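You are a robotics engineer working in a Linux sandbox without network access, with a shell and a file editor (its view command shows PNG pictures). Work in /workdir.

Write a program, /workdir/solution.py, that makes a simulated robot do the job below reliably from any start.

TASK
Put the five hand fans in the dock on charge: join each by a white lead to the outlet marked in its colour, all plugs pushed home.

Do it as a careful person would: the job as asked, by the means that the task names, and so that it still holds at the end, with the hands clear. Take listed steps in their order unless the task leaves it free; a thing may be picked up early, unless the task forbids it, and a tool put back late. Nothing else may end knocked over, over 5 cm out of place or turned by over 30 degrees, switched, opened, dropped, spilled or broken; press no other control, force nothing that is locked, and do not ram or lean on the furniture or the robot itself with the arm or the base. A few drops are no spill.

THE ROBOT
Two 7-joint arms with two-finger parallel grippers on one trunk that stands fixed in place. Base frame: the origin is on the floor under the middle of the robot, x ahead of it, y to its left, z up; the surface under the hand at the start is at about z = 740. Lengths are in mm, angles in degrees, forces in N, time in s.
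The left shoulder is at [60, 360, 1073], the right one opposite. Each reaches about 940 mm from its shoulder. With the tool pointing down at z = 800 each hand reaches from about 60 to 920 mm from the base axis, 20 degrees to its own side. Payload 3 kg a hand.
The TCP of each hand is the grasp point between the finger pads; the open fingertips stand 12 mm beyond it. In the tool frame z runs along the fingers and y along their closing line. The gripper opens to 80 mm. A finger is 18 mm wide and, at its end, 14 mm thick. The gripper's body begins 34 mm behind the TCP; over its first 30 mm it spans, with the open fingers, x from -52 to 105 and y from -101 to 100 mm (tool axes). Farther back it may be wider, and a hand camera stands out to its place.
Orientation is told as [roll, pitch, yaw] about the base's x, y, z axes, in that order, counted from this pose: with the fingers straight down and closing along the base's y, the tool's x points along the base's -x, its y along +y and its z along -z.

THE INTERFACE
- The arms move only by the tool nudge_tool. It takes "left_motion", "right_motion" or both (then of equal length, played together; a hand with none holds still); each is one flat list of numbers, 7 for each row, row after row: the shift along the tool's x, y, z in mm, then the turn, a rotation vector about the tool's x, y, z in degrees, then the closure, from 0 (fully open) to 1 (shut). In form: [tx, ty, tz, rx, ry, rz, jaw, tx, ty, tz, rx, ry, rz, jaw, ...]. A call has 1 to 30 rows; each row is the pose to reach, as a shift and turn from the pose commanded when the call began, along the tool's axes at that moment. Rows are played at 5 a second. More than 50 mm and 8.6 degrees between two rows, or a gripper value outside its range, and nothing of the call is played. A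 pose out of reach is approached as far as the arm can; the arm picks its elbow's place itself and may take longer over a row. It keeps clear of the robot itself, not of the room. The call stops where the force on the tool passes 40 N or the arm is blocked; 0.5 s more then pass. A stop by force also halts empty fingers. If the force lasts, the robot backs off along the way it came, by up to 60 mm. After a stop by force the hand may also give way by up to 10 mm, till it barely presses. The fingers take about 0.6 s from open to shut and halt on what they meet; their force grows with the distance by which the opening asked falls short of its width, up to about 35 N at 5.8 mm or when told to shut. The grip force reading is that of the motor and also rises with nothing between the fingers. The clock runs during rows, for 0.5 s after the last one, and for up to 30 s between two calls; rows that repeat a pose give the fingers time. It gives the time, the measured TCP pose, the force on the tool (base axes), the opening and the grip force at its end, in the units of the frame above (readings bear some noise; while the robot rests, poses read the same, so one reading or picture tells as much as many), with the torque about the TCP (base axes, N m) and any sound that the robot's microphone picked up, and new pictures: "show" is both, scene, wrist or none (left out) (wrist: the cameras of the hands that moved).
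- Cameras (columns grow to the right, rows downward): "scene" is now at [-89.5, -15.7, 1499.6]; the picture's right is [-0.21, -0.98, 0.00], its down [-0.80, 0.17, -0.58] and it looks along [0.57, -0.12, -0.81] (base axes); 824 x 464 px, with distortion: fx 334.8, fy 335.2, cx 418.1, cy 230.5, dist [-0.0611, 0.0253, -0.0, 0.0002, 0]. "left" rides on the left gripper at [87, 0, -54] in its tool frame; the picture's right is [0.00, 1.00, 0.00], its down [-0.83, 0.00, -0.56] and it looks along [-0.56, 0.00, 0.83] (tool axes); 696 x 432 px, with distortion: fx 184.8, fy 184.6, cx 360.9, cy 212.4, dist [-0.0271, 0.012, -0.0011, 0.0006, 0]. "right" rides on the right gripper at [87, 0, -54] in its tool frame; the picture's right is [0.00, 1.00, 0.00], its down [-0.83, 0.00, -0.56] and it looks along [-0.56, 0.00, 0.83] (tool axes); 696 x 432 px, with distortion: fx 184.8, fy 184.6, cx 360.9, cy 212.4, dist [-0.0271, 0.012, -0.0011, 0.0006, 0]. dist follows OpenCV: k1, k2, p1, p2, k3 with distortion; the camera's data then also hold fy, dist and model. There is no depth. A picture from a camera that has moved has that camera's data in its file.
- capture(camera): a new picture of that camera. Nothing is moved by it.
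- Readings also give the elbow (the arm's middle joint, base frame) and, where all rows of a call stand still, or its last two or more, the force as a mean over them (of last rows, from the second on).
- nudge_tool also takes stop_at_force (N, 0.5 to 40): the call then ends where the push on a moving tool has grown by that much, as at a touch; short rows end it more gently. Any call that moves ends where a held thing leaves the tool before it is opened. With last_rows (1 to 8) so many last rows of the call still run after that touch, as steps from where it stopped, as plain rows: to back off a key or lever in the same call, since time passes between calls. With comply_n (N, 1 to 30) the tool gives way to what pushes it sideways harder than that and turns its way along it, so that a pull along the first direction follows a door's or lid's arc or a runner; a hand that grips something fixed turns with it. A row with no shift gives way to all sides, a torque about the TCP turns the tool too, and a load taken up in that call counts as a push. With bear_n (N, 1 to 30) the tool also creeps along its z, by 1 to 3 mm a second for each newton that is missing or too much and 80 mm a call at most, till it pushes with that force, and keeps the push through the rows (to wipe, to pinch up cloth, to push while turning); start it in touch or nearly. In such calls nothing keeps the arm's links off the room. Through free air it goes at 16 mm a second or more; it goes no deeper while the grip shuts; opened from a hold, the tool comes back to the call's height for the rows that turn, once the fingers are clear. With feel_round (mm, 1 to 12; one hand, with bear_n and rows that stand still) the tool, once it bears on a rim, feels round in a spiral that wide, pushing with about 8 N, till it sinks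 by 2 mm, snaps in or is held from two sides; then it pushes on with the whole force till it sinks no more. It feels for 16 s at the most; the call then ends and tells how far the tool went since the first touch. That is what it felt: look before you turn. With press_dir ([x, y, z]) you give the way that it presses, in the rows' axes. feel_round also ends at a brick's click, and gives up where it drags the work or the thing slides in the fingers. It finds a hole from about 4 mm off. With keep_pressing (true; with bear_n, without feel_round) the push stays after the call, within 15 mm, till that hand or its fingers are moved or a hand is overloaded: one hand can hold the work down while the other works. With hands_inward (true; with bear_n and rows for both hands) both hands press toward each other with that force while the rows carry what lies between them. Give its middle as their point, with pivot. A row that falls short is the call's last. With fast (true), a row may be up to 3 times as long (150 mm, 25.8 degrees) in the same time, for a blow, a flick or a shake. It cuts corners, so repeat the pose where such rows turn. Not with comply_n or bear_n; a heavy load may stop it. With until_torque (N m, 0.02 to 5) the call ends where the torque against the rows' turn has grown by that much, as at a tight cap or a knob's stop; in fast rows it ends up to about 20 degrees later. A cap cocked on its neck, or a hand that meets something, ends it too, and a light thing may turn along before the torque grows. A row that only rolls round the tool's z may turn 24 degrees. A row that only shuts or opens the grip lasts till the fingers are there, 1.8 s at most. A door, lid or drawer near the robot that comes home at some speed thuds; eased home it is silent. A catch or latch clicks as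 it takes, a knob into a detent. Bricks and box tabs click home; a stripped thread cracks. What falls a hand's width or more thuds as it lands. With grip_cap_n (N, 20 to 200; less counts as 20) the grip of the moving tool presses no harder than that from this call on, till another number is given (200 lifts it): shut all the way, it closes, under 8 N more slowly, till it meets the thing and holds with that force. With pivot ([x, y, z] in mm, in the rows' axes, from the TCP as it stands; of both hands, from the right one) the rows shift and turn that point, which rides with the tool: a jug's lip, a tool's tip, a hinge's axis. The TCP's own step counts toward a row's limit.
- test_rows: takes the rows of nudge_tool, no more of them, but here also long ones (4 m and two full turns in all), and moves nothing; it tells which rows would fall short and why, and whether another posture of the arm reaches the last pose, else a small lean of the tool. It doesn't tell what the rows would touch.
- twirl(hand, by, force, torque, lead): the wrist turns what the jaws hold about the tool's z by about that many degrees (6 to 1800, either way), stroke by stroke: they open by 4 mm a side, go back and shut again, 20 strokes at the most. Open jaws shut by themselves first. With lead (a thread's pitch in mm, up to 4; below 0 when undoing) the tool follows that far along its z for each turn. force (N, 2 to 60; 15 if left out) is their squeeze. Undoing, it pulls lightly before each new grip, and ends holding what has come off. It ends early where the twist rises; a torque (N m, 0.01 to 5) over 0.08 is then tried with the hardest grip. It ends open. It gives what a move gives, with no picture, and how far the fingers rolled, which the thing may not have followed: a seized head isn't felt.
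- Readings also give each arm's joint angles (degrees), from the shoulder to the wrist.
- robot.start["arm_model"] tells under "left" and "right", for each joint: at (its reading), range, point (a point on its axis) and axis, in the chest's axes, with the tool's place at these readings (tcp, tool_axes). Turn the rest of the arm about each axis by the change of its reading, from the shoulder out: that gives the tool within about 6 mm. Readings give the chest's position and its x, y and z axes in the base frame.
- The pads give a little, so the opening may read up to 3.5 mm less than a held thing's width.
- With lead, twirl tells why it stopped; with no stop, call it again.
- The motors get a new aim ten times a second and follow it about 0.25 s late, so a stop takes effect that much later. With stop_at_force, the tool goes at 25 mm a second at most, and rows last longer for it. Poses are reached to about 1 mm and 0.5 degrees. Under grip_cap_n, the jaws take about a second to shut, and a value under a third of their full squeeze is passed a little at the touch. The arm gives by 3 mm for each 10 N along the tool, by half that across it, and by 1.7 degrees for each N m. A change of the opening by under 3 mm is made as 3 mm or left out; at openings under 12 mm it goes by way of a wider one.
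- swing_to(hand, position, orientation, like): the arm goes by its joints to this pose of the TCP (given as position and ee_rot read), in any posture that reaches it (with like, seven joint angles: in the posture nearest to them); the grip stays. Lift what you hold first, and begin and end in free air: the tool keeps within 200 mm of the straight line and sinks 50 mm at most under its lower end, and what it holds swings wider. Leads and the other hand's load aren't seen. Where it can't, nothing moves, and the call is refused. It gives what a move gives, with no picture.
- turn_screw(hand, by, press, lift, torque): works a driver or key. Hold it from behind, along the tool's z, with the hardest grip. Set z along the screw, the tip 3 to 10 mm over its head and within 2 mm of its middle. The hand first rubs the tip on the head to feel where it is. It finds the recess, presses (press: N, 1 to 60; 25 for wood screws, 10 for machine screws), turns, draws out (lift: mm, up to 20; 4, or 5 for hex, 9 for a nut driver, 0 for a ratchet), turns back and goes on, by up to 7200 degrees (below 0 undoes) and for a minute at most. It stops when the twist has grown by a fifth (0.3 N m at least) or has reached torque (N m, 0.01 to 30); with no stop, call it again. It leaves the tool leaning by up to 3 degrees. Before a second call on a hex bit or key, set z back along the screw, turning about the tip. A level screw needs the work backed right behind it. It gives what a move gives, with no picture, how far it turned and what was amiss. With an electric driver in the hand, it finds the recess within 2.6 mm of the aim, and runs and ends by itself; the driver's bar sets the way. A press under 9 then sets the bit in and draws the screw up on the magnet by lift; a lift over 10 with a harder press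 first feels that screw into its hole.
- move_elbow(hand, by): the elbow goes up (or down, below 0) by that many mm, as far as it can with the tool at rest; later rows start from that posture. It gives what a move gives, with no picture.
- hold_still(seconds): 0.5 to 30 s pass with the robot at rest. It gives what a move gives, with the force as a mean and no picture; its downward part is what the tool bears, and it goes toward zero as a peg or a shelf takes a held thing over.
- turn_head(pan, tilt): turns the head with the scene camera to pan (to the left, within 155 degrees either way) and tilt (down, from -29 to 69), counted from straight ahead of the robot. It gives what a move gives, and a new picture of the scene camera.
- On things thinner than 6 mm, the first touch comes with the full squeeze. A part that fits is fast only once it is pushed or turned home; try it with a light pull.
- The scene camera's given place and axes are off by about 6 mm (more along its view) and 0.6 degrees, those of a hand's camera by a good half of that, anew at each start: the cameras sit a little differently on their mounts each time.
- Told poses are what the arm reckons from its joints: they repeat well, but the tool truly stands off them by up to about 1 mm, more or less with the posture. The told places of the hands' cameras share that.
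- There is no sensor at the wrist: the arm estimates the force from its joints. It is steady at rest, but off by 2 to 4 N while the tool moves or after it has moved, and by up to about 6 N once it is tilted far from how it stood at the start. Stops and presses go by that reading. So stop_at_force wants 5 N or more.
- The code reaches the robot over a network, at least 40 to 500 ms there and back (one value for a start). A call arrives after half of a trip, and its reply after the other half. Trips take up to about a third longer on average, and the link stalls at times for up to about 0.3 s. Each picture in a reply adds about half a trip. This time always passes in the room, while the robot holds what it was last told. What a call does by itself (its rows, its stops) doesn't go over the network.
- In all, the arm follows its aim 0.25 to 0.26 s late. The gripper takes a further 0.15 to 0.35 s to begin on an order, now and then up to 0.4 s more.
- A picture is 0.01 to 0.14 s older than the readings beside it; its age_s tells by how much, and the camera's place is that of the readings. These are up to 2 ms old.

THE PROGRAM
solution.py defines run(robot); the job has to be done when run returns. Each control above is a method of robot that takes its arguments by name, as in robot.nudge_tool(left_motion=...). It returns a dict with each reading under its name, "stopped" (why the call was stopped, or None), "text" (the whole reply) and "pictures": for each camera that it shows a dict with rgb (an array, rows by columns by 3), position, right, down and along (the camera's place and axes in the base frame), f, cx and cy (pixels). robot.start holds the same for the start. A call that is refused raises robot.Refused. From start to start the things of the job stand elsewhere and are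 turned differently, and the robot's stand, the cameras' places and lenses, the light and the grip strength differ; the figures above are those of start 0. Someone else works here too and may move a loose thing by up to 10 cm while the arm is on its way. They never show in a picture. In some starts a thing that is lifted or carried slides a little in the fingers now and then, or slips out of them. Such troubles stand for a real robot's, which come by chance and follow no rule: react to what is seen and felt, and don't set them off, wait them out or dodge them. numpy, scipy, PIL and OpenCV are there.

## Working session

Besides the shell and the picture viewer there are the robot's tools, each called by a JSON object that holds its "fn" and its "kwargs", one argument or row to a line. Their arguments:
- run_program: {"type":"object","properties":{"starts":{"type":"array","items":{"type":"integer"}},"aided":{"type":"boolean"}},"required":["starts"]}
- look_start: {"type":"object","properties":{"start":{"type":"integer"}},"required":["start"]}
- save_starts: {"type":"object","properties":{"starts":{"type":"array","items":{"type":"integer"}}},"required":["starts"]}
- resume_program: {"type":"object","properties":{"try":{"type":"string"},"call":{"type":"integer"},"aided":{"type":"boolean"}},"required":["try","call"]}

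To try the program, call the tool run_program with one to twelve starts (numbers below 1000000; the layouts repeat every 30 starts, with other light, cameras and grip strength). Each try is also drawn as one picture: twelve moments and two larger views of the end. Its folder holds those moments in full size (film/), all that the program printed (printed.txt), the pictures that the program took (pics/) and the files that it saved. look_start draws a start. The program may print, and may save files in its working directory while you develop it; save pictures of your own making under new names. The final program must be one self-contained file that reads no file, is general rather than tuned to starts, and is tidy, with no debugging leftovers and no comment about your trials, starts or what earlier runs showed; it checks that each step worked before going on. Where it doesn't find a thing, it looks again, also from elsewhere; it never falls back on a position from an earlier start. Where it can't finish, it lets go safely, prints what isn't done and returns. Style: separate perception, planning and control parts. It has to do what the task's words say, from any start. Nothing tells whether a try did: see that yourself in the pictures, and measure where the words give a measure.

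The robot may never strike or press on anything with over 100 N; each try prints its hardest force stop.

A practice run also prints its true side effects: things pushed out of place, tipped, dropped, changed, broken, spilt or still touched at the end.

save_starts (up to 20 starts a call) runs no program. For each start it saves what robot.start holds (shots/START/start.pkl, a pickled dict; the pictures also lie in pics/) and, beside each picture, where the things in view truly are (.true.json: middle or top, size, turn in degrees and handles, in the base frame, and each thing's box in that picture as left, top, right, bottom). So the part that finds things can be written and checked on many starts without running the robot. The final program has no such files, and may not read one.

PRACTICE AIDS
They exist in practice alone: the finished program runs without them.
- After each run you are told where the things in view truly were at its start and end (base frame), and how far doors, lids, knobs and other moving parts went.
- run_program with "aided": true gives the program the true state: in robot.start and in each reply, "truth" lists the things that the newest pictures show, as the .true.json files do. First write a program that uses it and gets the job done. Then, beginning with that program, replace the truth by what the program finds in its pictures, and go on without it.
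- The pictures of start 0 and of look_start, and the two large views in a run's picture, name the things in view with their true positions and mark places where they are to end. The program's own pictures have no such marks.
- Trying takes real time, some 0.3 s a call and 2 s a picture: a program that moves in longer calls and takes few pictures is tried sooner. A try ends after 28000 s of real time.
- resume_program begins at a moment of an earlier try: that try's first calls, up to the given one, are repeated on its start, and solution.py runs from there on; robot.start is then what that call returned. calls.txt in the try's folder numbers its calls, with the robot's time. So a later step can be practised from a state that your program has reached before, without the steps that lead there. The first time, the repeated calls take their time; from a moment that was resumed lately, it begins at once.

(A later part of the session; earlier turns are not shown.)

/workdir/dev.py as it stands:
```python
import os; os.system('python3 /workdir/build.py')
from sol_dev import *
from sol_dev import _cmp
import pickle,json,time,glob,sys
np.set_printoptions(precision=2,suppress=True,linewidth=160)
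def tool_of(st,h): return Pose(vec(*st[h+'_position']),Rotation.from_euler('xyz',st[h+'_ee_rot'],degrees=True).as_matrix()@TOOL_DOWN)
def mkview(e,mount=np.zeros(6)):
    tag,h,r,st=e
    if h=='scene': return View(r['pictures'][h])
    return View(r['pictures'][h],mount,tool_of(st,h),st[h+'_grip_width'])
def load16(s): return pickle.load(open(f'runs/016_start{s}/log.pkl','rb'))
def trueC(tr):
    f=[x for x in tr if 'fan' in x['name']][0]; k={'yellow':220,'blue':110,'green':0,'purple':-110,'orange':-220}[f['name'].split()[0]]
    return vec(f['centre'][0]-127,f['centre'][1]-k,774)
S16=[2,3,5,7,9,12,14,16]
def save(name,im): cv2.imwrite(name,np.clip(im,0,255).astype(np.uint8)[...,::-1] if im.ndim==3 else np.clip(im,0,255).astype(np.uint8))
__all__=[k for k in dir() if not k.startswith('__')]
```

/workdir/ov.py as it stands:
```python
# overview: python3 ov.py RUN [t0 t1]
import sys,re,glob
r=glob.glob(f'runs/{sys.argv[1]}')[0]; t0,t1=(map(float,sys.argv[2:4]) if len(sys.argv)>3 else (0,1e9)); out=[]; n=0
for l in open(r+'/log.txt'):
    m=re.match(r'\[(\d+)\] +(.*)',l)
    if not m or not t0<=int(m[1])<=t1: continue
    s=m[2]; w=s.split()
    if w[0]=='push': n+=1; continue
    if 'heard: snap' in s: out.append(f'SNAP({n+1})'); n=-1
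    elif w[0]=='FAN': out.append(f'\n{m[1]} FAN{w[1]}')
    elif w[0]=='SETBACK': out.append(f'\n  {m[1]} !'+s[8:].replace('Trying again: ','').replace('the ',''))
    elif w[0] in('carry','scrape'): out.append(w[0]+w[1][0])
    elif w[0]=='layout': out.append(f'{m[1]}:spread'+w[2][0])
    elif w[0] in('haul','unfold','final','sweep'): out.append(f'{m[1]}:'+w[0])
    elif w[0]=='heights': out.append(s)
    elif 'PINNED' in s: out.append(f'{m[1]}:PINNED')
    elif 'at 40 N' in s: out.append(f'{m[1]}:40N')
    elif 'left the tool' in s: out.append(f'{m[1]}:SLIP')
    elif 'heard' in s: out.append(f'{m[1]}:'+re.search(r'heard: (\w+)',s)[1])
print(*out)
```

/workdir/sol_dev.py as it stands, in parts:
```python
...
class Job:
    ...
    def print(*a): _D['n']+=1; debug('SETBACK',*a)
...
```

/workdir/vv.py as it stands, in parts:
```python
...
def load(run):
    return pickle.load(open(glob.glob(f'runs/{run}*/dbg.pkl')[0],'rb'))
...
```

```bash
cd /workdir; sed -n 1,300p src/f_plan.py
```

```text
# ============================================================================
# Planning
# ============================================================================

# A plug is taken with the hand leaning back over its cord, and put in with the hand leaning forward.
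GRASP_TILT = -48.0
INSERTION_TILT = {LARGE: 42.0, SMALL: 39.5}   # the lesser keeps the camera off the hub
GRASP_BACK = {LARGE: 6.0, SMALL: 7.0}      # how far behind the plug's middle the TCP goes
CLEAN = 7.0                                # a grasp that costs less has a good hold and takes no cord with it
TRAVEL_HEIGHT = 175.0                      # of the TCP over the table
TETHER_REACH = 278.0                       # how far from one plugged end the other may be laid down
LANDING_X = -130.0                         # where, in the dock's frame, a hanging plug is let down
RUN_IN = 22.0                              # a plug is drawn forward as it is laid down, which straightens its cord
STRAIGHT_LEAD = 385.0                      # between the plugs of a lead that is laid out
HANGING = 40.0                             # how far behind the TCP the cord hangs from a plug in the fingers
HANGING_HEIGHT = 446.0                     # at which a plug is held for its lead to hang clear of the table
DEEP_OVERLAP = 1200.0                      # the area, in mm², from which two leads' cords may be wound round each other


@dataclass
class Station:
    """A pose of the TCP. The yaw isn't wrapped, so it tells which way round the wrist goes."""
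    p: np.ndarray
    yaw: float = 0.0
    tilt: float = 0.0
    roll: float = 0.0

    @property
    def angles(self):
        return vec(self.yaw, self.tilt, self.roll)

    @property
    def pose(self):
        return Pose(self.p, tool_axes(*self.angles))

    def shifted(self, shift):
        return replace(self, p=self.p + shift)

    def at_height(self, z):
        return replace(self, p=vec(self.p[0], self.p[1], z))

    def toward(self, other, share):
        return Station(self.p + share * (other.p - self.p), *(self.angles + share * (other.angles - self.angles)))

    def following(self, before, after):
        """This station, moved over the table as a plug is from one pose to another."""
        swing = wrap(heading(after.R[:, 0]) - heading(before.R[:, 0]))
        return Station(after.p + turn(0, 0, swing) @ (self.p - before.p), self.yaw + swing, self.tilt).at_height(self.p[2])


def camera_station(place, yaw=0.0, tilt=CAMERA_DOWN_TILT):
    return Station(place - tool_axes(yaw, tilt) @ CAMERA_IN_TOOL, yaw, tilt)


def wrist_yaw(hand, yaw):
    """The equal yaw that lies in this wrist's range."""
    return SIDE[hand] * ((SIDE[hand] * yaw + 215) % 360 - 215)


def fingertip_depth(tilt):
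    """How far the fingers' lowest edge lies below the TCP."""
    return 12 * np.cos(np.radians(tilt)) + 9 * abs(np.sin(np.radians(tilt)))


@lru_cache
def hand_points(opening, shut_to=None):
    """Points on the underside of the hand, with the fingers' way from this opening to a narrower one."""
    inside = (opening if shut_to is None else shut_to + 3) / 2
    fingers = [(x, side * y, z) for side in (1, -1) for z, half, inner, outer in
               ((12, 9, 0, 14), (8, 9, 0, 14.5), (2, 9, 0, 15), (-4, 9, 0, 15), (-10, 10, 2, 21), (-16, 11, 4, 27),
                (-25, 12, 5, 31))
               for x in np.linspace(-half, half, 5) for y in np.linspace(inside + inner, opening / 2 + outer, 6)]
    body = [(x, y, z) for y in np.linspace(-106, 106, 28)
            for x, z in ((0, -32), (-23, -32), (23, -32), (-32, -42), (32, -42), (-34, -62), (34, -62))]
    block = [(x, y, z) for y in np.linspace(-27, 27, 9) for x, z in ((-42, -43), (-52, -43), (-52, -52), (-53, -65),
                                                                     (-54, -80), (-47, -110), (-47, -135))]
    camera = [(x, y, z) for y in (-18, 0, 18) for x, z in ((55, -52), (74, -50), (91, -44), (110, -66))]
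    return np.array(fingers + body + block + camera, float)


def obstacles(dock, holes):
    """Boxes, in the dock's frame, round the dock and the plugs that stand in these holes."""
    return DOCK_BOXES + [(p - (9, 12, 0), p + (9, 12, 48)) for p in map(dock.frame.local, holes)]


def lies_across(cord, plug):
    """Whether a cord runs over this plug's body, and so might ride along between the fingers."""
    x, y, _ = Pose(plug.pose.p, turn(0, 0, heading(plug.axis))).local(cord).T
    return plug.pitch < 3 and ((abs(x - 1) < plug.shape.body[0] / 2) & (abs(y) < plug.shape.body[1] / 2 - 3)).any()


class Relief:
    """Heights over the table of all that is in the hand's way when it goes for one plug, or for a cord."""

    def __init__(self, survey, leads, plug=None, with_own_cord=True):
        self.survey, self.table = survey, survey.dock.table
        self.heights = np.where(survey.white > 0.6, 2 * CORD_RADIUS, -np.inf).astype(np.float32)
        self.without([plug] if plug else [])
        self.pinned = bool(plug) and any(lies_across(lead.cord, plug) for lead in leads if lead.cord is not None)
        for lead in sorted(leads, key=lambda lead: plug not in lead.plugs):
            if lead.cord is not None and plug not in lead.plugs:
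                self._stroke(lead.cord, 2, 2 * CORD_RADIUS)
            elif lead.cord is not None and not with_own_cord:
                near, far = np.array_split(lead.cord if plug is lead.small else lead.cord[::-1], 2)
                self._stroke(near, 11, -np.inf)
                self._stroke(far, 4, 2 * CORD_RADIUS)
        for other in survey.plugs:
            if other is not plug:
                self._stroke(other.spine(7)[1:-1], other.shape.body[1] - 3, 2 * other.pose.p[2] - other.lowest
                             - self.table + 1)
        x, y = np.meshgrid(survey.XS, survey.YS, indexing="ij")
        for low, high in survey.boxes:
            inside = (x > low[0] - 2) & (x < high[0] + 2) & (y > low[1] - 2) & (y < high[1] + 2)
            self.heights[inside] = np.maximum(self.heights[inside], high[2] + HUB_HEIGHT + 1.5)

    def _stroke(self, points, width, height):
        mask = np.zeros(self.heights.shape, np.uint8)
        line = np.column_stack(self.survey.cell(np.array(points))[::-1]).astype(np.int32)
        cv2.polylines(mask, [line], False, 1, int(round(width / Survey.CELL)))
        self.heights[mask > 0] = height

    def without(self, plugs, cord=None):
        """Count these plugs, and this cord, as taken away."""
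        for plug in plugs:
            self._stroke([plug.tail - 6 * plug.axis, plug.pose.p + 17 * plug.axis], plug.shape.body[1] + 9, -np.inf)
        if cord is not None:
            self._stroke(cord, 11, -np.inf)
        return self

    def blockage(self, points):
        """Per set of points: (how many touch cords alone, how deep the deepest lies in something taller)."""
        heights = self.heights[self.survey.cell(points)]
        depth = heights - (points[..., 2] - self.table)
        tall = heights > 2 * CORD_RADIUS
        return ((depth > 0) & ~tall).sum(-1), np.where(tall, np.maximum(depth, 0), 0).max(-1)


@dataclass
class Grasp:
    station: Station
    opening: float
    cost: float = 0.0
    slack: float = 0.0      # for a grasp on a cord, how much of it lies between the fingers and the plug


@dataclass
class Layout:
    """How a lead is taken by one plug and laid out straight, and the poses of its plugs after that."""
    plug: Plug
    grasp: Grasp
    way: list
    small: Pose
    large: Pose


def leaning_station(hand, plug, table, askew=0.0):
    """Where the hand takes a plug so that it can put it in. The fingers straighten a plug that lies askew."""
    yaw = heading(plug.axis) + 180 + askew
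    place = plug.pose.p + GRASP_BACK[plug.shape] * direction(yaw)
    return Station(vec(place[0], place[1], table + fingertip_depth(GRASP_TILT)), wrist_yaw(hand, yaw), GRASP_TILT)


def leaning_grasp(hand, plug, relief):
    """The leaning grasp, if the plug lies flat on bare table and the hand has room; else None."""
    width = plug.shape.body[1]
    bed = lying(plug.shape, plug.pose.p, heading(plug.axis), relief.table - 3).apply(
        [(x, side * (width / 2 + y), 0) for x in range(-16, 23, 3) for y in (2, 4, 6) for side in (1, -1)])
    flat = plug.roll <= 15 and abs(plug.pitch) <= 6 and plug.lowest <= relief.table + 2.5
    if not flat or relief.pinned or relief.blockage(bed)[0] > 2:
        return None
    for askew, gap in ((0, 5), (0, 3), (8, 5), (-8, 5)):
        station = leaning_station(hand, plug, relief.table, askew)
        cords, depth = relief.blockage(station.pose.apply(hand_points(width + 2 * gap, width)))
        if cords < 3 and depth == 0 and -130 < SIDE[hand] * station.yaw < 125:
            return Grasp(station, width + 2 * gap)
    return None


def faces_tip(station, plug):
    """Whether the camera is on the side of the plug's tip, as in the leaning grasp."""
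    return direction(station.yaw) @ plug.axis < 0


def upright_grasps(hand, plug, relief, leans=(0, -15, 15)):
    """Grasps from above that have room, best first. Those that touch no cord cost less than CLEAN."""
    grasps, width = [], plug.shape.body[2 if plug.on_edge else 1]
    for along, rise, flip, lean, gap in itertools.product((0, -5, 5, -10, 10), (1.2, 4.3), (180, 0), leans, (5, 3)):
        place = plug.pose.p + along * plug.axis
        height = max(relief.table, place[2] - plug.shape.body[2] / 2 - 2) + rise + fingertip_depth(lean)
        station = Station(vec(place[0], place[1], height), wrist_yaw(hand, heading(plug.axis) + flip), lean)
        cords, depth = relief.blockage(station.pose.apply(hand_points(width + 2 * gap, width)))
        if depth == 0:
            cost = min(cords, 12) + 0.1 * cords + 0.15 * abs(along) + 2.5 * (rise - 1.2) + 0.08 * abs(lean)
            grasps.append(Grasp(station, width + 2 * gap, cost + 0.5 * (5 - gap) + CLEAN * relief.pinned))
    return sorted(grasps, key=lambda grasp: grasp.cost + CLEAN / 2 * (not faces_tip(grasp.station, plug)))


def cord_grasps(hand, cord, evidence, relief):
    """Grasps from above on a cord, given from its plug on, that have room and take nothing else; best first."""
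    grasps, dock = [], relief.survey.dock
    local = dock.frame.local(cord)
    for k in range(1, len(cord) - 2):
        way, height = unit(cord[k + 2] - cord[k - 1]), cord[k, 2] - relief.table
        if evidence[max(k - 2, 0):k + 3].mean() < 0.55 or abs(way[2]) > 0.9 or local[k, 0] < dock.edge + 14:
            continue
        for swing, overlap, opening in itertools.product((0, -25, 25, 180, 155, 205), (9, 4.5, 0.5), (22, 13)):
            tips = max(height - overlap, 0.0) if height > 7 else 0.0
            station = Station(vec(*cord[k, :2], relief.table + tips + fingertip_depth(0)),
                              wrist_yaw(hand, heading(way) + swing))
            cords, depth = relief.blockage(station.pose.apply(hand_points(opening, 8.0)))
            if depth == 0 and cords < 3:
                cost = (0.1 * k * CORD_STEP + 0.1 * abs(wrap(2 * swing)) + 0.02 * abs(station.yaw) + 2 * cords
                        + 0.7 * (9 - overlap) + 3 * (opening < 20) * (1 + (height > 7)) + 4 * (local[k, 0] > 10))
                grasps.append(Grasp(station, opening, cost, (k + 1) * CORD_STEP))
    return sorted(grasps, key=lambda grasp: grasp.cost)


def hauling_way(hand, grasp, plug, way, place, relief, tether):
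    """Stations by which a plug is lifted on its cord, which runs this way in the fingers, and laid down at a place.

    None if the cord's other end would be pulled."""
    start, axis, hang = grasp.station, place.R[:, 0], grasp.slack + plug.shape.length
    yaw = start.yaw + np.clip(wrap(heading(-axis) - heading(way)), -70, 70)
    yaw = yaw if wrist_yaw(hand, yaw) == yaw else start.yaw
    tip = vec(*(place.p + axis * plug.shape.length / 2)[:2], relief.table + fingertip_depth(0))
    below = np.vstack([np.linspace(a, b, 30) for a, b in ((plug.pose.p, start.p), (start.p, tip))])
    rise = hang if tether is None else min(hang, 130.0)
    height = rise + max(relief.blockage(np.column_stack([below[:, :2], np.full(60, relief.table)]))[1], 0)
    laying = [Station(tip - back * axis + up * UP, yaw) for back, up in
              ((18, height), (18, 0.8 * rise), (0.65 * hang, 0.45 * rise), (0.95 * hang, 5.0))]
    for k, station in enumerate(laying):
        depth = relief.blockage(station.pose.apply(hand_points(grasp.opening + 8)))[1]
        laying[k] = station.shifted((depth + 8) * (depth > 0) * UP)
    stations = [start.at_height(max(laying[0].p[2], start.p[2] + 20))] + laying
    if tether is None or all(np.linalg.norm(s.p - tether - 35 * UP) < CORD_LENGTH - 45 - grasp.slack for s in stations):
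        return stations
    return None


def leaning_over(start, goal, table):
    """Stations by which the fingers, on both sides of a plug, go from an upright grasp to the leaning one."""
    stations = [start.toward(replace(goal, yaw=start.yaw), share) for share in np.linspace(0, 1, 8)[1:]]
    return [station.at_height(table + fingertip_depth(station.tilt) + 2.0) for station in stations]


def scrapes(hand, plug, relief):
    """Strokes of a fingertip's edge that draw a flat plug out to where it can be grasped, best first.

    Each is (station, shift)."""
    width, top, options = plug.shape.body[1], 2 * plug.pose.p[2] - plug.lowest, []
    track = [(x, y, 0) for x in np.linspace(-0.4, 0.45, 10) * plug.shape.length for y in np.linspace(0, 1, 10)]
    for yaw, length in itertools.product(heading(plug.axis) + vec(90, -90), (14, 22, 30)):
        shift = -length * direction(yaw)
        swept = vec(*plug.pose.p[:2], relief.table + 1) + np.array(track) @ [
            direction(heading(plug.axis)), shift * (1 + (width / 2 + 3) / length), UP]
        cords, depth = relief.blockage(swept)
        grasps = [upright_grasps(hand, Plug(plug.shape, plug.pose.shifted(shift * (1 + error / length))), relief, (0,))
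                  for error in (-3, 1)]
        cost = 0.1 * length + np.mean([min([grasp.cost for grasp in some], default=np.inf) for some in grasps])
        if depth > 0 or cost > CLEAN + 3:
            continue
        for tilt, beyond, along in itertools.product((30, 24, 18), (2.0, 0.5, -1.0), (0, 7, -7)):
            edge = plug.pose.p + (width / 2 + beyond) * direction(yaw) + along * plug.axis
            edge[2] = top - 3.2
            start = Station(edge - tool_axes(yaw, tilt) @ (9, 0, 12), wrist_yaw(hand, yaw), tilt)
            hull = start.pose.apply(hand_points(3.0)) + np.linspace(0, 1, 4)[:, None, None] * shift
            if relief.blockage(hull.reshape(-1, 3))[1] == 0:
                options.append((cost + 0.3 * cords - 1.5 * beyond + 0.15 * abs(along) - 0.05 * tilt
                                + 0.01 * abs(start.yaw), start, shift))
    return [option[1:] for option in sorted(options, key=lambda option: option[0])]


def bearing(dock, socket, points):
    """The direction from a socket to these points: 0 toward the table's front, more than 0 to the left."""
    local = dock.frame.local(points) - dock.frame.local(socket)
    return np.degrees(np.arctan2(local[..., 1], -local[..., 0]))


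def table_spots(hand, relief, span):
    """Points of the table, in this range of x in the dock's frame, that have been seen and that a hand can work at."""
    survey = relief.survey
    spots = plane_grid(survey.dock.frame, np.arange(*span, 10.0), np.arange(-450, 451, 15.0), -HUB_HEIGHT).reshape(-1, 3)
    return spots[survey.known[survey.cell(spots)] & (SIDE[hand] * spots[:, 1] > -270)]


def crowding(hand, shape, relief, spots, yaw):
    """The cost of a plug's lying at each spot with its tail toward yaw, where the hand needs room to lean over it."""
    model = Plug(shape, lying(shape, (0, 0), yaw + 180, 0))
    bed = plane_grid(Pose(0.5 * UP, model.pose.R), np.arange(-30, 30, 3.5), np.arange(-30, 31, 3.5)).reshape(-1, 3)
    hull = hand_points(shape.body[1] + 12) * (1, 1.02, 1)
    points = np.vstack([bed, leaning_station(hand, model, 0).shifted(-3 * model.axis).pose.apply(hull),
                        Station(13 * UP, yaw).pose.apply(hull)])
    cords, depth = relief.blockage(spots[:, None] + points[points[:, 2] < 90])
    wrist, upright = (np.linalg.norm((spots - back * model.axis - SHOULDER * (1, SIDE[hand], 1))[:, :2], axis=1)
                      for back in (130, 0))
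    strain = np.maximum(wrist - 630, 0) + np.maximum(300 - wrist, 0) + np.maximum(275 - upright, 0)
    return (4 * np.minimum(cords, 10) + 0.5 * cords + 100 * (depth > 0) + 5 * depth + 0.5 * strain + 0.03 * abs(yaw)
            + 0.2 * max(SIDE[hand] * yaw - 75, 0))
```

```bash
cd /workdir; sed -n 300,536p src/f_plan.py; cat src/a_base.py
```

```text
            + 0.2 * max(SIDE[hand] * yaw - 75, 0))


def remoteness(spots, hole, avoid):
    """The cost of spots that are far from a hole, if one is given, or within some (point, radius) to be avoided."""
    cost = sum(20.0 * (np.linalg.norm(spots - point, axis=1) < radius) for point, radius in avoid)
    return cost if hole is None else cost + 0.4 * np.maximum(abs(spots - hole)[:, 1] - 250, 0)


def resting_places(hand, plug, lead, relief, span, hole, avoid, reach=TETHER_REACH):
    """(cost, pose), best first, in which a plug could be laid on bare table with room for the hand to lean over.

    hole, if any, is the next that its lead goes into. A cord that is pushed back, kinked or turned far would spring
    or twist."""
    dock, shape, tether = relief.survey.dock, plug.shape, lead.socket
    anchor = tether if lead.cord is None else lead.cord[len(lead.cord) // 2]
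    anchor = plug.tail - 150 * plug.axis if anchor is None else anchor
    spots = table_spots(hand, relief, span)
    if tether is not None:
        spots = spots[np.linalg.norm(spots - tether, axis=1) < reach]
    distance = np.linalg.norm(spots - plug.pose.p, axis=1)
    penalty = 0.1 * distance + 0.3 * np.maximum(distance - 150, 0) + remoteness(spots, hole, avoid)
    if tether is None:
        penalty += 0.25 * np.maximum(np.linalg.norm(plug.pose.p - anchor) - np.linalg.norm(spots - anchor, axis=1), 0)
        penalty += 30 * plug.on_edge * (distance < 60)
    elif plug.on_edge:      # an arch of cord that leans to one side twists it; drawn taut to the other side, it doesn't
        wanted = -np.copysign(25, bearing(dock, tether, plug.pose.p))
        penalty += 3 * abs(bearing(dock, tether, spots) - wanted) + reach - np.linalg.norm(spots - tether, axis=1)
    else:
        penalty += 0.6 * np.maximum(abs(bearing(dock, tether, spots)) - 20, 0)
    options = []
    for yaw in SIDE[hand] * np.arange(-105, 106, 15):
        trailing = anchor - spots - 25 * direction(yaw)
        kink = abs(wrap(np.degrees(np.arctan2(trailing[:, 1], trailing[:, 0])) - yaw))
        swing = abs(wrap(yaw + 180 - heading(plug.axis)))
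        cost = (penalty + crowding(hand, shape, relief, spots, yaw) + 0.3 * np.maximum(kink - 25, 0)
                + 0.08 * swing + 0.5 * max(swing - 50, 0) * (not plug.on_edge))
        options += [(cost[i], lying(shape, spots[i], yaw + 180, relief.table)) for i in np.argsort(cost)[:2]]
    return sorted(options, key=lambda option: option[0])


def straight_places(hand, relief, hole, avoid):
    """Poses (small plug, large plug), best first, in which a lead could lie straight on the table."""
    dock, options = relief.survey.dock, []
    spots = table_spots(hand, relief, (dock.edge + 48, -40))
    for yaw in dock.yaw + vec(90, -90, 75, -75, 60, -60):
        ends = spots + STRAIGHT_LEAD * direction(yaw)
        strip = plane_grid(Pose(0.5 * UP, turn(0, 0, yaw)), np.arange(30, STRAIGHT_LEAD + 70, 5), (-14, 0, 14))
        crossed, bumped = relief.blockage(spots[:, None] + strip.reshape(-1, 3))
        cords, depth = relief.blockage(ends[:, None] + Station(13 * UP, yaw).pose.apply(hand_points(40.0)))
        cost = (crowding(hand, SMALL, relief, spots, yaw) + remoteness(spots, hole, avoid) + 6 * bumped + 3 * depth
                + 0.5 * np.minimum(cords, 20) + 0.4 * crossed + 0.02 * abs(spots - hole)[:, 1]
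                + 0.05 * abs(dock.frame.local(spots)[:, 0] - LANDING_X - 20) + 0.1 * (90 - abs(yaw)))
        usable = ((abs(ends[:, 1]) < 500) & (abs(dock.frame.local(ends)[:, 1]) < 470) & (SIDE[hand] * ends[:, 1] > -250)
                  & (bumped < 15) & (depth < 15))
        options += [(cost[i], lying(SMALL, spots[i], yaw + 180, relief.table), lying(LARGE, ends[i], yaw, relief.table))
                    for i in np.argsort(cost) if usable[i]][:12:3]
    return [option[1:] for option in sorted(options, key=lambda option: option[0])[:10]]


def spreading_way(hand, start, plug, stages, place, far_place, crosswise, relief):
    """Stations by which a plug, gripped from above, is lifted by stages (point, height) till its lead hangs free, and
    is then drawn down to a place so that the other plug comes to lie at far_place.

    Held crosswise, it gives that one a quarter turn."""
    run = place.R[:, 0]
    if crosswise:
        place = Pose(place.p, turn(0, 0, -90 * np.sign(run[1])) @ place.R)
    end = start.following(plug.pose, place)
    end = replace(end, yaw=wrist_yaw(hand, end.yaw))
    depth = relief.blockage(end.pose.apply(hand_points(40.0)))[1]

    def above(point, height, station=end):
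        trailing = min(height / 250, 1) * HANGING * turn(0, 0, station.yaw - start.yaw) @ plug.axis
        return replace(station, p=vec(*point[:2], relief.table + height) + trailing * (1, 1, 0))
    top, tip = HANGING_HEIGHT, far_place.p - 50 * run
    return [*[above(*stage, start) for stage in stages], *[above(tip, top)] * 8, above(tip, top - 45),
            above(tip + 80 * run, top - 85), above(tip + 210 * run, top - 190), end.shifted(45 * UP - 20 * run),
            end.shifted((depth + 6) * UP)]


def outline(lead):
    """The convex patch of table that a lead takes up. A cord that wasn't followed is taken to lie in a U."""
    points = lead.cord if lead.cord is not None else np.vstack(
        [plug.pose.apply(box_corners((-205, -20, 0), (-25, 20, 0))) for plug in lead.plugs])
    return cv2.convexHull(points[:, :2].astype(np.float32))


def entangled_with(lead, leads):
    """The loose lead, if any, that lies so deep in this one that it might hang on it when it is lifted."""
    coiled = [one for one in leads if one.socket is None
              and (len(one.plugs) < 2 or apart(*one.plugs) < 0.7 * STRAIGHT_LEAD)]
    overlaps = {other: cv2.intersectConvexConvex(outline(lead), outline(other))[0]
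                for other in coiled if other is not lead and lead in coiled}
    debug("  overlaps", [round(a) for a in overlaps.values()]) if any(overlaps.values()) else 0  #DBG
    return max((other for other in overlaps if overlaps[other] > DEEP_OVERLAP), key=overlaps.get, default=None)


def unfolding_ways(start, plug, beside, relief):
    """Ways, best first, to open the U of a lead: its plug, gripped from above, is swung round the U's bend, over
    the plug that lies beside it. Each is (the plug's place, stations)."""
    dock, bend = relief.survey.dock, plug.tail - 165 * plug.axis
    sense, ways = np.sign(np.cross(plug.axis, beside.pose.p - plug.pose.p)[2]), []
    for radius, swing in itertools.product((160, 135, 110, 85), (160, 145, 130, 115)):
        yaw = heading(plug.axis) + sense * swing
        place = lying(plug.shape, bend + radius * direction(yaw), yaw, relief.table)
        end = start.following(plug.pose, place)
        on_table = abs(place.p[1]) < 545 and dock.frame.local(place.p)[0] > dock.edge + 25
        if on_table and relief.blockage(end.pose.apply(hand_points(30.0)))[1] == 0:
            ways.append((place, [start.toward(end, share).shifted(height * UP) for share, height in
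                                 ((0, 40), (0.2, 100), (0.5, 145), (0.8, 100), (1, 30), (1, 3))]))
    return ways


def insertion_station(hole, held, dock, height, tilt=None):
    """The station at which the held plug (given in tool axes) stands upright with its tip this high over a hole."""
    if tilt is None:
        tilt = 90 - np.degrees(np.arctan2(held.axis[2], held.axis[0]))
    tip = held.pose.p + held.axis * held.shape.length / 2
    return Station(hole + height * UP - tool_axes(dock.yaw, tilt) @ tip, dock.yaw, tilt)


def leaning_mouth(hole, held, dock, lean):
    """The station at which the held plug's tip meets a hole, with the plug leaning this far toward the robot.

    Where the hand can't lean so far it is drawn back instead, and the plug turns in the fingers."""
    beyond = max(lean - (3 if held.shape is SMALL else 6), 0)
    station = insertion_station(hole, held, dock, 0, INSERTION_TILT[held.shape] + lean - beyond)
    return station.shifted(-0.42 * beyond * dock.frame.R[:, 0])


def landing_place(relief, socket):
    """A bare place in front of a socket on which the other plug of its lead can be let down."""
    dock = relief.survey.dock
    row = dock.frame.local(socket)[1]
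    wanted = row + 0.3 * np.clip(row, -FAN_PITCH, FAN_PITCH) * (abs(row) < 1.5 * FAN_PITCH)
    ys = wanted + np.arange(-60, 61, 10)
    spots = plane_grid(dock.frame, [LANDING_X], ys, -HUB_HEIGHT)[0]
    bed = plane_grid(Pose(0.5 * UP, dock.frame.R), np.arange(-20, 70, 3), np.arange(-35, 36, 3)).reshape(-1, 3)
    cords, depth = relief.blockage(spots[:, None] + bed)
    return spots[np.argmin(0.3 * abs(ys - wanted) + np.minimum(cords, 40) + 3 * depth)]


def lifting_foot(dock, lead):
    """The place over which a lead is lifted off the table."""
    x, y, z = dock.frame.local(lead.middle)
    return dock.frame.apply((np.clip(x, LANDING_X, -50), y, z))


def dangling_way(start, over, foot, landing):
    """Stations from a leaning grasp to over a hole, by which the lead is lifted over foot till it hangs free, which
    parts it from other leads and undoes its coils, and is let down with its other plug on the landing place."""
    def above(place, height):
        return replace(start, p=vec(*place[:2], landing[2] + height) - HANGING * direction(start.yaw))
    top = HANGING_HEIGHT
    lifted, down = above(foot, 250), above(landing, top - 70)
    return [start.toward(lifted, 0.35).at_height(landing[2] + 125), lifted, above(foot, top), *[above(landing, top)] * 6,
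            down, down.toward(over, 0.4).at_height(landing[2] + 285), down.toward(over, 0.8).at_height(landing[2] + 205)]


def over_lane(dock, socket, lane, height, span):
    """The point over a lane, this high over the table, that is span away from the plug that stands in a socket."""
    x, row, z = dock.frame.local(socket)
    aside, rise = np.clip(lane - row, -130, 130), height - HUB_HEIGHT - z - 33
    return dock.frame.apply((x - np.sqrt(span ** 2 - aside ** 2 - rise ** 2), row + aside, height - HUB_HEIGHT))


def drawing_out(dock, lead, station):
    """Stations that draw a lifted plug toward the table's front till its plugged cord is nearly taut, first low and
    then higher. That takes the cord out from beside and under the fan's loop. The plug's tail faces the fan."""
    row = dock.frame.local(lead.socket)[1]
    lane = row + np.clip(lead.lane - row, -50, 50)
    return [replace(station, p=over_lane(dock, lead.socket, lane, height, span))
            for height, span in ((48, 315), (150, 310))]


def arching_ways(start, over, lead, dock):
    """Ways from a leaning grasp to over a hole, by which a cord that is plugged into a fan at its other end is
    lifted clear of the fan's loop; best first."""
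    ways, lifted = [], start.shifted(28 * UP)
    for tilt in (-25, 0, start.tilt):
        low, high = drawing_out(dock, lead, replace(start, yaw=dock.yaw, tilt=tilt))
        top = replace(high.toward(over, 0.45), p=over_lane(dock, lead.socket, dock.frame.local(high.p)[1], 265, 266))
        ways.append([lifted, low, high, top, over.at_height(lead.socket[2] + 175)])
    return ways + [[lifted, *ways[0][2:]], [lifted, *ways[0][3:]]]


def carrying_height(grasp, end, axis, relief):
    """How far a plug is lifted so that it and the hand clear all that lies on their way."""
    hull = np.vstack([hand_points(grasp.opening), box_corners((-33, -9, 0), (33, 9, 14))])
    behind = end.shifted(-RUN_IN * axis)
    swept = [a.toward(b, share).pose.apply(hull) for a, b in ((grasp.station, behind), (behind, end))
             for share in np.linspace(0, 1, 16)]
    return relief.blockage(np.vstack(swept))[1] + 22


def carrying_way(start, end, axis, lift, lead, dock):
    """Stations by which a plug is taken to where it lies along this axis, with its cord lifted over things."""
    last = [end.shifted(lift * UP), end.shifted(10 * UP)]
    if lead.socket is None:
        extra = np.clip(0.5 * np.linalg.norm(end.p - start.p) - lift, 0, 50)
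        return [start.shifted((lift + extra) * UP),
                end.shifted((lift + extra) * UP - (RUN_IN + 0.4 * extra) * axis)] + last
    facing = replace(end, yaw=end.yaw + wrap(dock.yaw - heading(-axis)))
    across = replace(end, p=over_lane(dock, lead.socket, dock.frame.local(end.p)[1], 150, 290))
    return [start.shifted(lift * UP), *drawing_out(dock, lead, facing), across] + last


def low_way(start, over):
    return [start.shifted(100 * UP + 26 * unit(over.p - start.p))]


def transfer_ways(start, over, lead, dock, landing):
    """The ways by which a plug of this lead can go from a leaning grasp to over its hole, best first."""
    if lead.socket is not None:
        return arching_ways(start, over, lead, dock) + [low_way(start, over)]
    foot = lifting_foot(dock, lead)
    return [dangling_way(start, over, landing + share * (foot - landing), landing) for share in (1, 0.5, 0)] + [
        low_way(start, over)]


def next_fan(fans, dock):
    """Middle fans first, and none whose large plug would stand where the camera must go for a later one."""
    def blocks(fan):
        outlet = ROW[dock.outlet_of_fan[fan]] * OUTLET_PITCH
        return any(abs(outlet - ROW[other] * FAN_PITCH) < 30 for other in fans if other != fan)
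    return min(fans, key=lambda fan: (blocks(fan), abs(ROW[fan]), fan))


def lead_for(fan, fans, leads, dock):
    """Of the leads that fall to this fan's side when all are shared out along the row, the one farthest in front."""
    places = dock.frame.local([lead.middle for lead in leads])
    doubts = [(lead.doubt + 150 * (len(lead.plugs) < 2)) ** 2 for lead in leads]
    cost = (places[:, 1] - FAN_PITCH * ROW[fans, None]) ** 2 + doubts
    cost[fans.index(fan)] -= 1e7
    shares = [j for i, j in zip(*linear_sum_assignment(cost)) if np.sign(ROW[fans[i]]) == np.sign(ROW[fan])]
    return leads[min(shares, key=lambda j: dock.frame.local([plug.pose.p for plug in leads[j].plugs])[:, 0].mean())]
"""Put five hand fans on charge: join each to the outlet of its colour with a white lead.

Parts: shapes of things, perception, planning, control, and the job itself.
Lengths are in mm, angles in degrees, forces in N; points are in the base frame.
"""
import contextlib
import copy
import itertools
from dataclasses import dataclass, replace
from functools import cached_property, lru_cache

import cv2
import numpy as np
from scipy import ndimage, sparse
from scipy.linalg import block_diag
from scipy.optimize import least_squares, linear_sum_assignment
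from scipy.sparse.csgraph import dijkstra
from scipy.spatial.transform import Rotation


# ============================================================================
# Geometry and the shapes of things
# ============================================================================

UP = np.array([0.0, 0.0, 1.0])
SIDE = {"left": 1, "right": -1}
SHOULDER = np.array([60.0, 360.0, 1073.0])      # the left one
TOOL_DOWN = np.diag([-1.0, 1.0, -1.0])
CAMERA_IN_TOOL = np.array([87.0, 0.0, -54.0])
CAMERA_DOWN_TILT = -34.0     # tool tilt at which the wrist camera looks straight down
FULL_OPENING = 80.0

# The dock's frame: origin on top of the hub at its middle outlet, x toward the fans, y along the rows.
ROW = np.arange(2, -3, -1)
OUTLET_PITCH, FAN_PITCH = 45.0, 110.0
HUB_HEIGHT, PLATE_HEIGHT = 34.0, 8.0
LABEL_X, LABEL_SIZE = -21.0, (13.0, 33.0)
RIM_SIZE = (6.2, 13.6)
SOCKET_X, SOCKET_Z, SOCKET_SIZE = 117.0, 6.5, (3.3, 9.0)
# Boxes round the hub, the plate, and each fan's loop, handle, cradle and head.
DOCK_BOXES = [((-29, -120, -HUB_HEIGHT), (28, 120, 1)), ((26, -296, -HUB_HEIGHT), (240, 296, PLATE_HEIGHT - HUB_HEIGHT))]
DOCK_BOXES += [((x0, k * FAN_PITCH - half, -HUB_HEIGHT), (x1, k * FAN_PITCH + half, top)) for k in ROW
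               for x0, x1, half, top in ((29, 52, 17, 4), (50, 130, 18, 9), (54, 81, 27, -7), (127, 226, 52, 17))]
CORD_LENGTH, CORD_RADIUS = 350.0, 2.0


def rounded_bar(start, end, width, thickness, radius):
    angles = np.radians(np.arange(15, 360, 30))
    y = np.sign(np.cos(angles)) * (width / 2 - radius) + 1.03 * radius * np.cos(angles)
    z = np.sign(np.sin(angles)) * (thickness / 2 - radius) + 1.03 * radius * np.sin(angles)
    return np.array([(x, a, b) for x in (start, end) for a, b in zip(y, z)])


@dataclass(frozen=True)
class PlugShape:
    """Length, width and thickness of the metal tip and of the body; length and width of the cord's sleeve."""
    name: str
    tip: tuple
    body: tuple
    sleeve: tuple

    @property
    def length(self):
        return self.tip[0] + self.body[0] + self.sleeve[0]

    @cached_property
    def parts(self):
        """Corners of tip, body and sleeve in the plug's frame: x toward the tip, y across its width."""
        front = self.length / 2
        neck, back = front - self.tip[0], self.sleeve[0] - front
        return [rounded_bar(neck, front, *self.tip[1:], 0.6), rounded_bar(back, neck, *self.body[1:], 1.8),
                rounded_bar(-front, back, self.sleeve[1], self.sleeve[1], self.sleeve[1] / 2)]


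LARGE = PlugShape("large", (9.0, 12.0, 4.5), (28.0, 17.0, 9.0), (9.0, 7.0))
SMALL = PlugShape("small", (7.0, 8.3, 2.5), (24.0, 13.0, 7.5), (9.0, 6.0))


def vec(*values):
    return np.array(values, float)


def unit(v):
    return np.asarray(v, float) / np.linalg.norm(v)


def turn(*rotvec):
    return Rotation.from_rotvec(rotvec, degrees=True).as_matrix()


def rotvec_of(matrix):
    return Rotation.from_matrix(matrix).as_rotvec(degrees=True)


def wrap(angle):
    return (angle + 180.0) % 360.0 - 180.0


def heading(v):
    return np.degrees(np.arctan2(v[1], v[0]))


def direction(angle):
    return vec(np.cos(np.radians(angle)), np.sin(np.radians(angle)), 0.0)


def box_corners(low, high):
    return np.array(list(itertools.product(*zip(low, high))), float)


def tool_axes(yaw=0.0, tilt=0.0, roll=0.0):
    """Fingers down, then swung forward by tilt (the camera's side goes low), sideways by roll, and turned by yaw."""
    return Rotation.from_euler("yxz", (-tilt, roll, yaw), degrees=True).as_matrix() @ TOOL_DOWN


@dataclass
class Pose:
    p: np.ndarray
    R: np.ndarray

    def apply(self, points):
        return self.p + np.asarray(points, float) @ self.R.T

    def local(self, points):
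        return (np.asarray(points, float) - self.p) @ self.R

    def __matmul__(self, other):
        return Pose(self.apply(other.p), self.R @ other.R)

    def inverse(self):
        return Pose(-self.p @ self.R, self.R.T)

    def shifted(self, shift):
        return Pose(self.p + shift, self.R)

    def nudged(self, change):
        """Shifted by change[:3] along, and turned by change[3:] about, its own axes."""
        return Pose(self.apply(change[:3]), self.R @ turn(*change[3:]))


def finger_hulls(opening):
    """Convex pieces of both fingers, in tool axes."""
    sections = [(12, 9, 0, 14), (-4, 9, 0, 15), (-16, 11, 4, 27), (-34, 13, 6, 34)]
    hulls = []
    for side in (1, -1):
        rings = [[(sx * x, side * (opening / 2 + y), z) for sx in (1, -1) for y in (inner, outer)]
                 for z, x, inner, outer in sections]
        hulls += [np.array(a + b, float) for a, b in zip(rings, rings[1:])]
    return hulls
```

```bash
cd /workdir; python3 ov.py 055_start30 | tail -60; ls v | head -30; cat dbg.py
```

```text
86 FAN2 carrys carrys SNAP(2) carryl SNAP(2) 
360 FAN1 heights 5.71 2.97 SNAP(7) carryl SNAP(2) 
595 FAN3 618:PINNED 618:spreadl SNAP(2) carryl SNAP(3) 
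853 FAN0 SNAP(3) carryl carryl SNAP(2) 
1110 FAN4 1129:final 
1168 FAN4 carrys 
  1222 !fingers met something above table. 1245:haul 1314:haul 1378:haul 1465:40N SNAP(2) 1574:pop SNAP(2) 1619:final 
  1619 !The small plug of fan 5 from left has come out. 
  1625 !Not done: small plug for fan 5 from left isn't home.
a.png
b.png
m.png
m0.png
m1.png
m15.png
m2.png
m8.png
s2_00.png
s2_01.png
s2_02.png
s2_03.png
s2_04.png
s2_05.png
s2_06.png
s2_07.png
s2_08.png
s2_09.png
s2_10.png
s2_11.png
s2_12.png
s2_13.png
s2_14.png
s2_15.png
s2_16.png
s2_17.png
s2_18.png
s2_19.png
s2_20.png
s2_21.png

import pickle as _pk, sys as _sys, time as _tm
np.set_printoptions(precision=1,suppress=True,linewidth=200)
_D={'views':[],'surveys':[],'plugs':[],'t':0,'n':0}
_F=open('log.txt','w') if __name__!='sol_dev' else _sys.stdout
_print=print
def debug(*a):
    _print(f"[{_D['t']:.0f}]",*[round(float(x),2) if isinstance(x,(float,np.floating)) else x for x in a],file=_F,flush=True)
def debug_reply(arm,r):
    _D['t']=r['t']
    ex=[l for l in r['text'].split('\n') if not l.startswith(('left_','right_','chest','head','t:','stops so','pictures','left joints','right joints')) and 'joints allow' not in l and 'changed by as much as was asked' not in l]
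    if ex: debug('   !',' | '.join(ex)[:150])
def debug_view(arm,r,v):
    p=dict(r['pictures'][arm.hand]); p['rgb']=cv2.imencode('.png',p['rgb'])[1]
    v.no=len(_D['views']); v.truth=r.get('truth'); _D['views'].append(dict(pic=p,hand=arm.hand,tool=(v.tool.p,v.tool.R),opening=v.opening,mount=arm.mount,truth=r.get('truth'),t=_D['t']))
def _cmp(views,p):
    T=[x for v in views for x in (v.truth or []) if 'plug' in x['name']]
    s=f"{p.shape.name[0]}{p.pose.p.round()} h{heading(p.axis):.0f} r{p.roll:.0f} p{p.pitch:.0f} s{p.score:.2f}"
    if T:
        x=min(T,key=lambda x:np.linalg.norm(x['centre']-p.pose.p)); e=x['centre']-p.pose.p
        s+=f" e{p.pose.local(x['centre'])} tilt{x['tilt']}" if x['name'][0]==p.shape.name[0] and np.linalg.norm(e)<9 else ' FALSE'
    return s
def debug_survey(arm,S):
    d=S.dock; _D['surveys'].append(dict(views=[v.no for v in S.views],dock=(d.frame.p,d.frame.R,d.outlets,d.sockets,d.outlet_of_fan),t=_D['t']))
    odd=[s for p in S.plugs for s in [_cmp(S.views,p)] if 'FALSE' in s or p.score<.6 or p.roll>10 or abs(p.pitch)>3]
    debug('survey',len(_D['surveys'])-1,[v.no for v in S.views],len(S.plugs),'plugs;',' / '.join(odd))
def debug_plug(tag,v,p):
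    if p is None: return debug(tag,v.no,None)
    _D['plugs'].append((tag,v.no,p.shape.name,p.pose.p.copy(),p.pose.R.copy(),p.score)); debug(tag,v.no,_cmp([v],p))
def debug_leads(J):
    f=lambda p:'-' if p is None else '%d,%d'%tuple(J.working.dock.frame.local(p.pose.p)[:2])
    debug('  leads',*[f"{'*' if l is J.lead else ''}[{f(l.small)} {f(l.large)} d{l.doubt:.0f}{'' if l.cord is None else 'c'}]" for l in J.leads])
def debug_after(J,arm):
    v=arm.look(); debug('after',v.no)
def debug_final(J):
    arm=J.working; v=J.dock_views(arm,arm.dock.frame.apply((0,110*arm.side,0)))[-1]
    debug('final',v.no)
def debug_end(robot):
    _pk.dump(_D,open('dbg.pkl','wb'))

if __name__!='sol_dev':
    def print(*a): _D['n']+=1; debug('SETBACK',*a)
def debug_scene(J):
    r=J.robot.capture(camera='scene'); T=[x for x in r.get('truth') or [] if x['name']=='large plug']
    _D.setdefault('scenes',[]).append((_D['t'],cv2.imencode('.jpg',r['pictures']['scene']['rgb'])[1]))
    if T and J.lead.large:
        x=min(T,key=lambda x:np.linalg.norm((x['centre']-J.working.pose.p)[:2])-.5*x['centre'][2]); debug('scene',len(_D['scenes'])-1,J.working.dock.frame.local(J.working.pose.p).round(),J.working.dock.frame.local(x['centre']).round(),x['tilt'])
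```

View /workdir/v/m1.png

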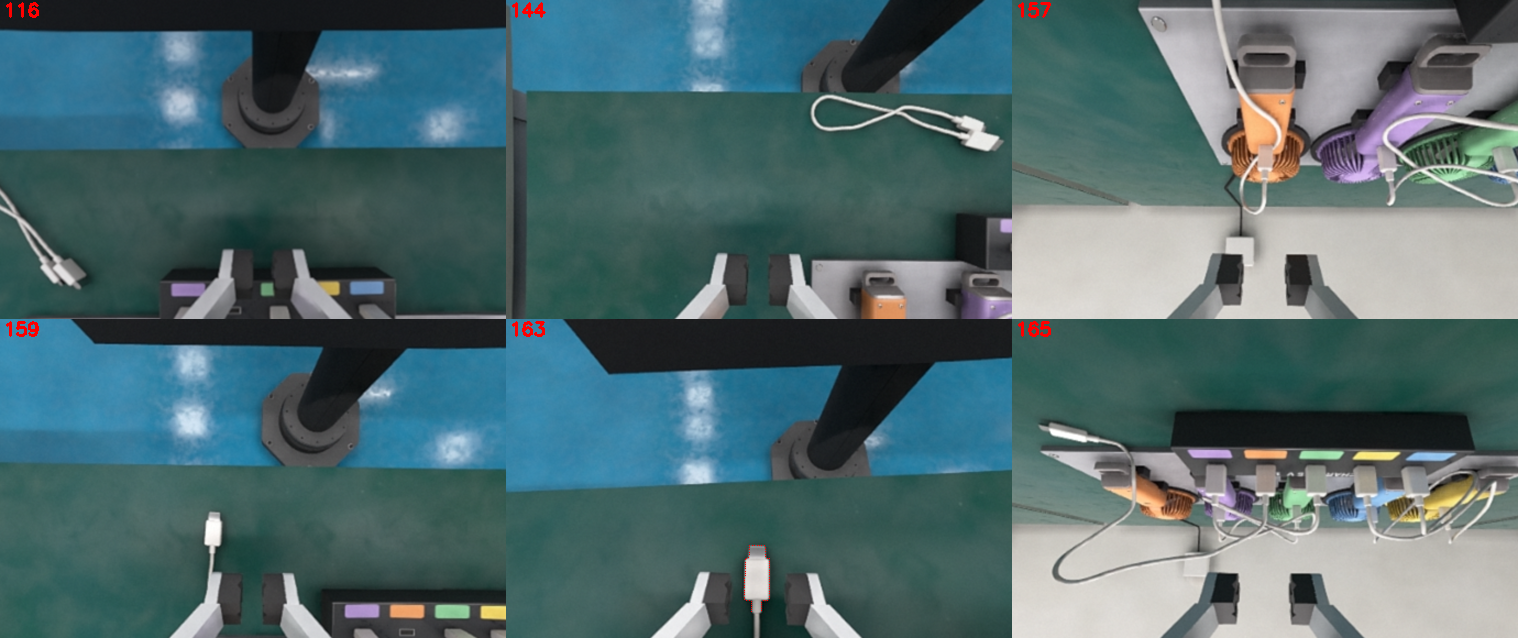

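```bash
cd /workdir; python3 lg.py 055_start30 1420 1625 220; cat lg.py; cat sc.py
```

```text
1443 survey 17 v150 2 plugs; 
1443 leads *[-63,-136 -112,-104 d35c]
1443 leaning True 0.01 -0.05 0.49
1459 close 155 s[457 -195 744.] h55 r0 p-0 s0.92 e[-0.5 -0.4 1.1] tilt86
1465 ! stopped in row 5  at 40 N (the reading
1467 grip 12.0
1467 transfer 0 4 [-130 -220.2 -34 ]
1476 scene 16 [-100 -193 412.] [-124 -158 47.] 18
1479 scene 17 [-107 -188 412.] [-129 -213 39.] 7
1482 scene 18 [-107 -188 342.] [-134 -226 -12.] 21
1485 scene 19 [-21 -201 251.] [0 -90 14.] 5
1491 ease [40 10 0.] [57.8, 38.4, -57.3, 139.7, -36.4, -32.8, 58.7]
1500 ease [40 10 0.] [-5.6, 26.4, 23.0, 140.3, 34.3, -32.2, -25.4]
1512 aim (0, 0, 0)
1518 push [-0.7 -0.3 -2.8] [-1.4 -1.2 1.2] False 12.0
1522 push [0.1 -0.2 -6.3] [-1.4 -1.6 4.2] True 12.0
1527 after 157
1547 survey 18 v158 1 plugs; 
1547 tether [-93 -243.] 0.68
1547 lane [14.3 -241.4 -0.4] 0.88
1547 leads *[- -93,-243 d19]
1547 leaning True 0.02 -0.02 0.46
1560 close 163 l[427 -303 745.] h177 r0 p-0 s0.89 e[0.2 0.2 -0.7] tilt90
1568 grip 16.3
1568 transfer 0 6 [-130 -58.5 -34 ]
1574 ! heard: pop, thud
1584 aim (0, 0, 0)
1590 push [0 -0.4 -4.6] [0.3 -1.5 2.8] False 16.2
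1593 push [-0.1 -0.3 -9.3] [-1.1 -1.2 3.2] True 16.2
1598 after 165
1619 final 170
1619 stands small 0.11
1619 SETBACK The small plug of fan 5 from the left has come out.
1625 SETBACK Not done: the small plug for fan 5 from the left isn't home.
# compact log: python3 lg.py RUN t0 t1 [width]
import sys,re,glob
r=glob.glob(f'runs/{sys.argv[1]}')[0]; t0,t1=float(sys.argv[2]),float(sys.argv[3]); w=int(sys.argv[4]) if len(sys.argv)>4 else 130
for l in open(r+'/log.txt'):
    m=re.match(r'\[(\d+)\] +(.*)',l)
    if not m or not t0<=int(m[1])<=t1: continue
    s=re.sub(r' +',' ',m[2]).replace('[ ','[').replace('. ',' ').replace('Trying again: ','')
    if s.startswith(('joints','held change','hole','aim (0, 0)','! heard: snap','held ')): continue
    if s.startswith('down') and abs(float(s.split()[1]))<1.3: continue
    if s.startswith('survey'): s=re.sub(r'\[(\d+), .*?\] ',r'v\1 ',s,count=1); s=re.sub(r' e\[.*?\]','',s)
    if s.startswith('! stopped in row'): s=re.sub(r'\(.*?hand\): the force on the tool passed its limit','',s)[:40]
    print(m[1],s[:w])
# sc.py RUN cols scale crop ids: logged scene pictures
from vv import *
D=load(sys.argv[1]); cols=int(sys.argv[2]); sc=float(sys.argv[3]); x0,y0,x1,y1=map(int,sys.argv[4].split(',')); ims=[]
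for i in map(int,sys.argv[5:]):
    t,j=D['scenes'][i]; im=cv2.resize(cv2.imdecode(j,1)[y0:y1,x0:x1],None,fx=sc,fy=sc,interpolation=cv2.INTER_CUBIC); cv2.putText(im,f"{i} t{t:.0f}",(3,16),0,.6,(255,0,0),2); ims.append(im)
ims+=[ims[0]*0]*(-len(ims)%cols); save('v/m.png',np.vstack([np.hstack(ims[i:i+cols]) for i in range(0,len(ims),cols)]))
```

```bash
cd /workdir; python3 - <<'E'
from vv import *
D=load('055_start30')
import cv2
ims=[]
im=cv2.imdecode(D['views'][157]['pic']['rgb'],1)[:,:,::-1]
ims.append(cv2.resize(im[130:330,270:470],None,fx=3.6,fy=3.6,interpolation=cv2.INTER_CUBIC))
for i in (16,17):
    t,j=D['scenes'][i]; im=cv2.imdecode(j,1)
    print(im.shape)
    ims.append(cv2.resize(im[60:300,440:560],None,fx=3,fy=3,interpolation=cv2.INTER_CUBIC))
save('v/m.png',np.hstack(ims))
E
```

```text
(464, 824, 3)
(464, 824, 3)
```

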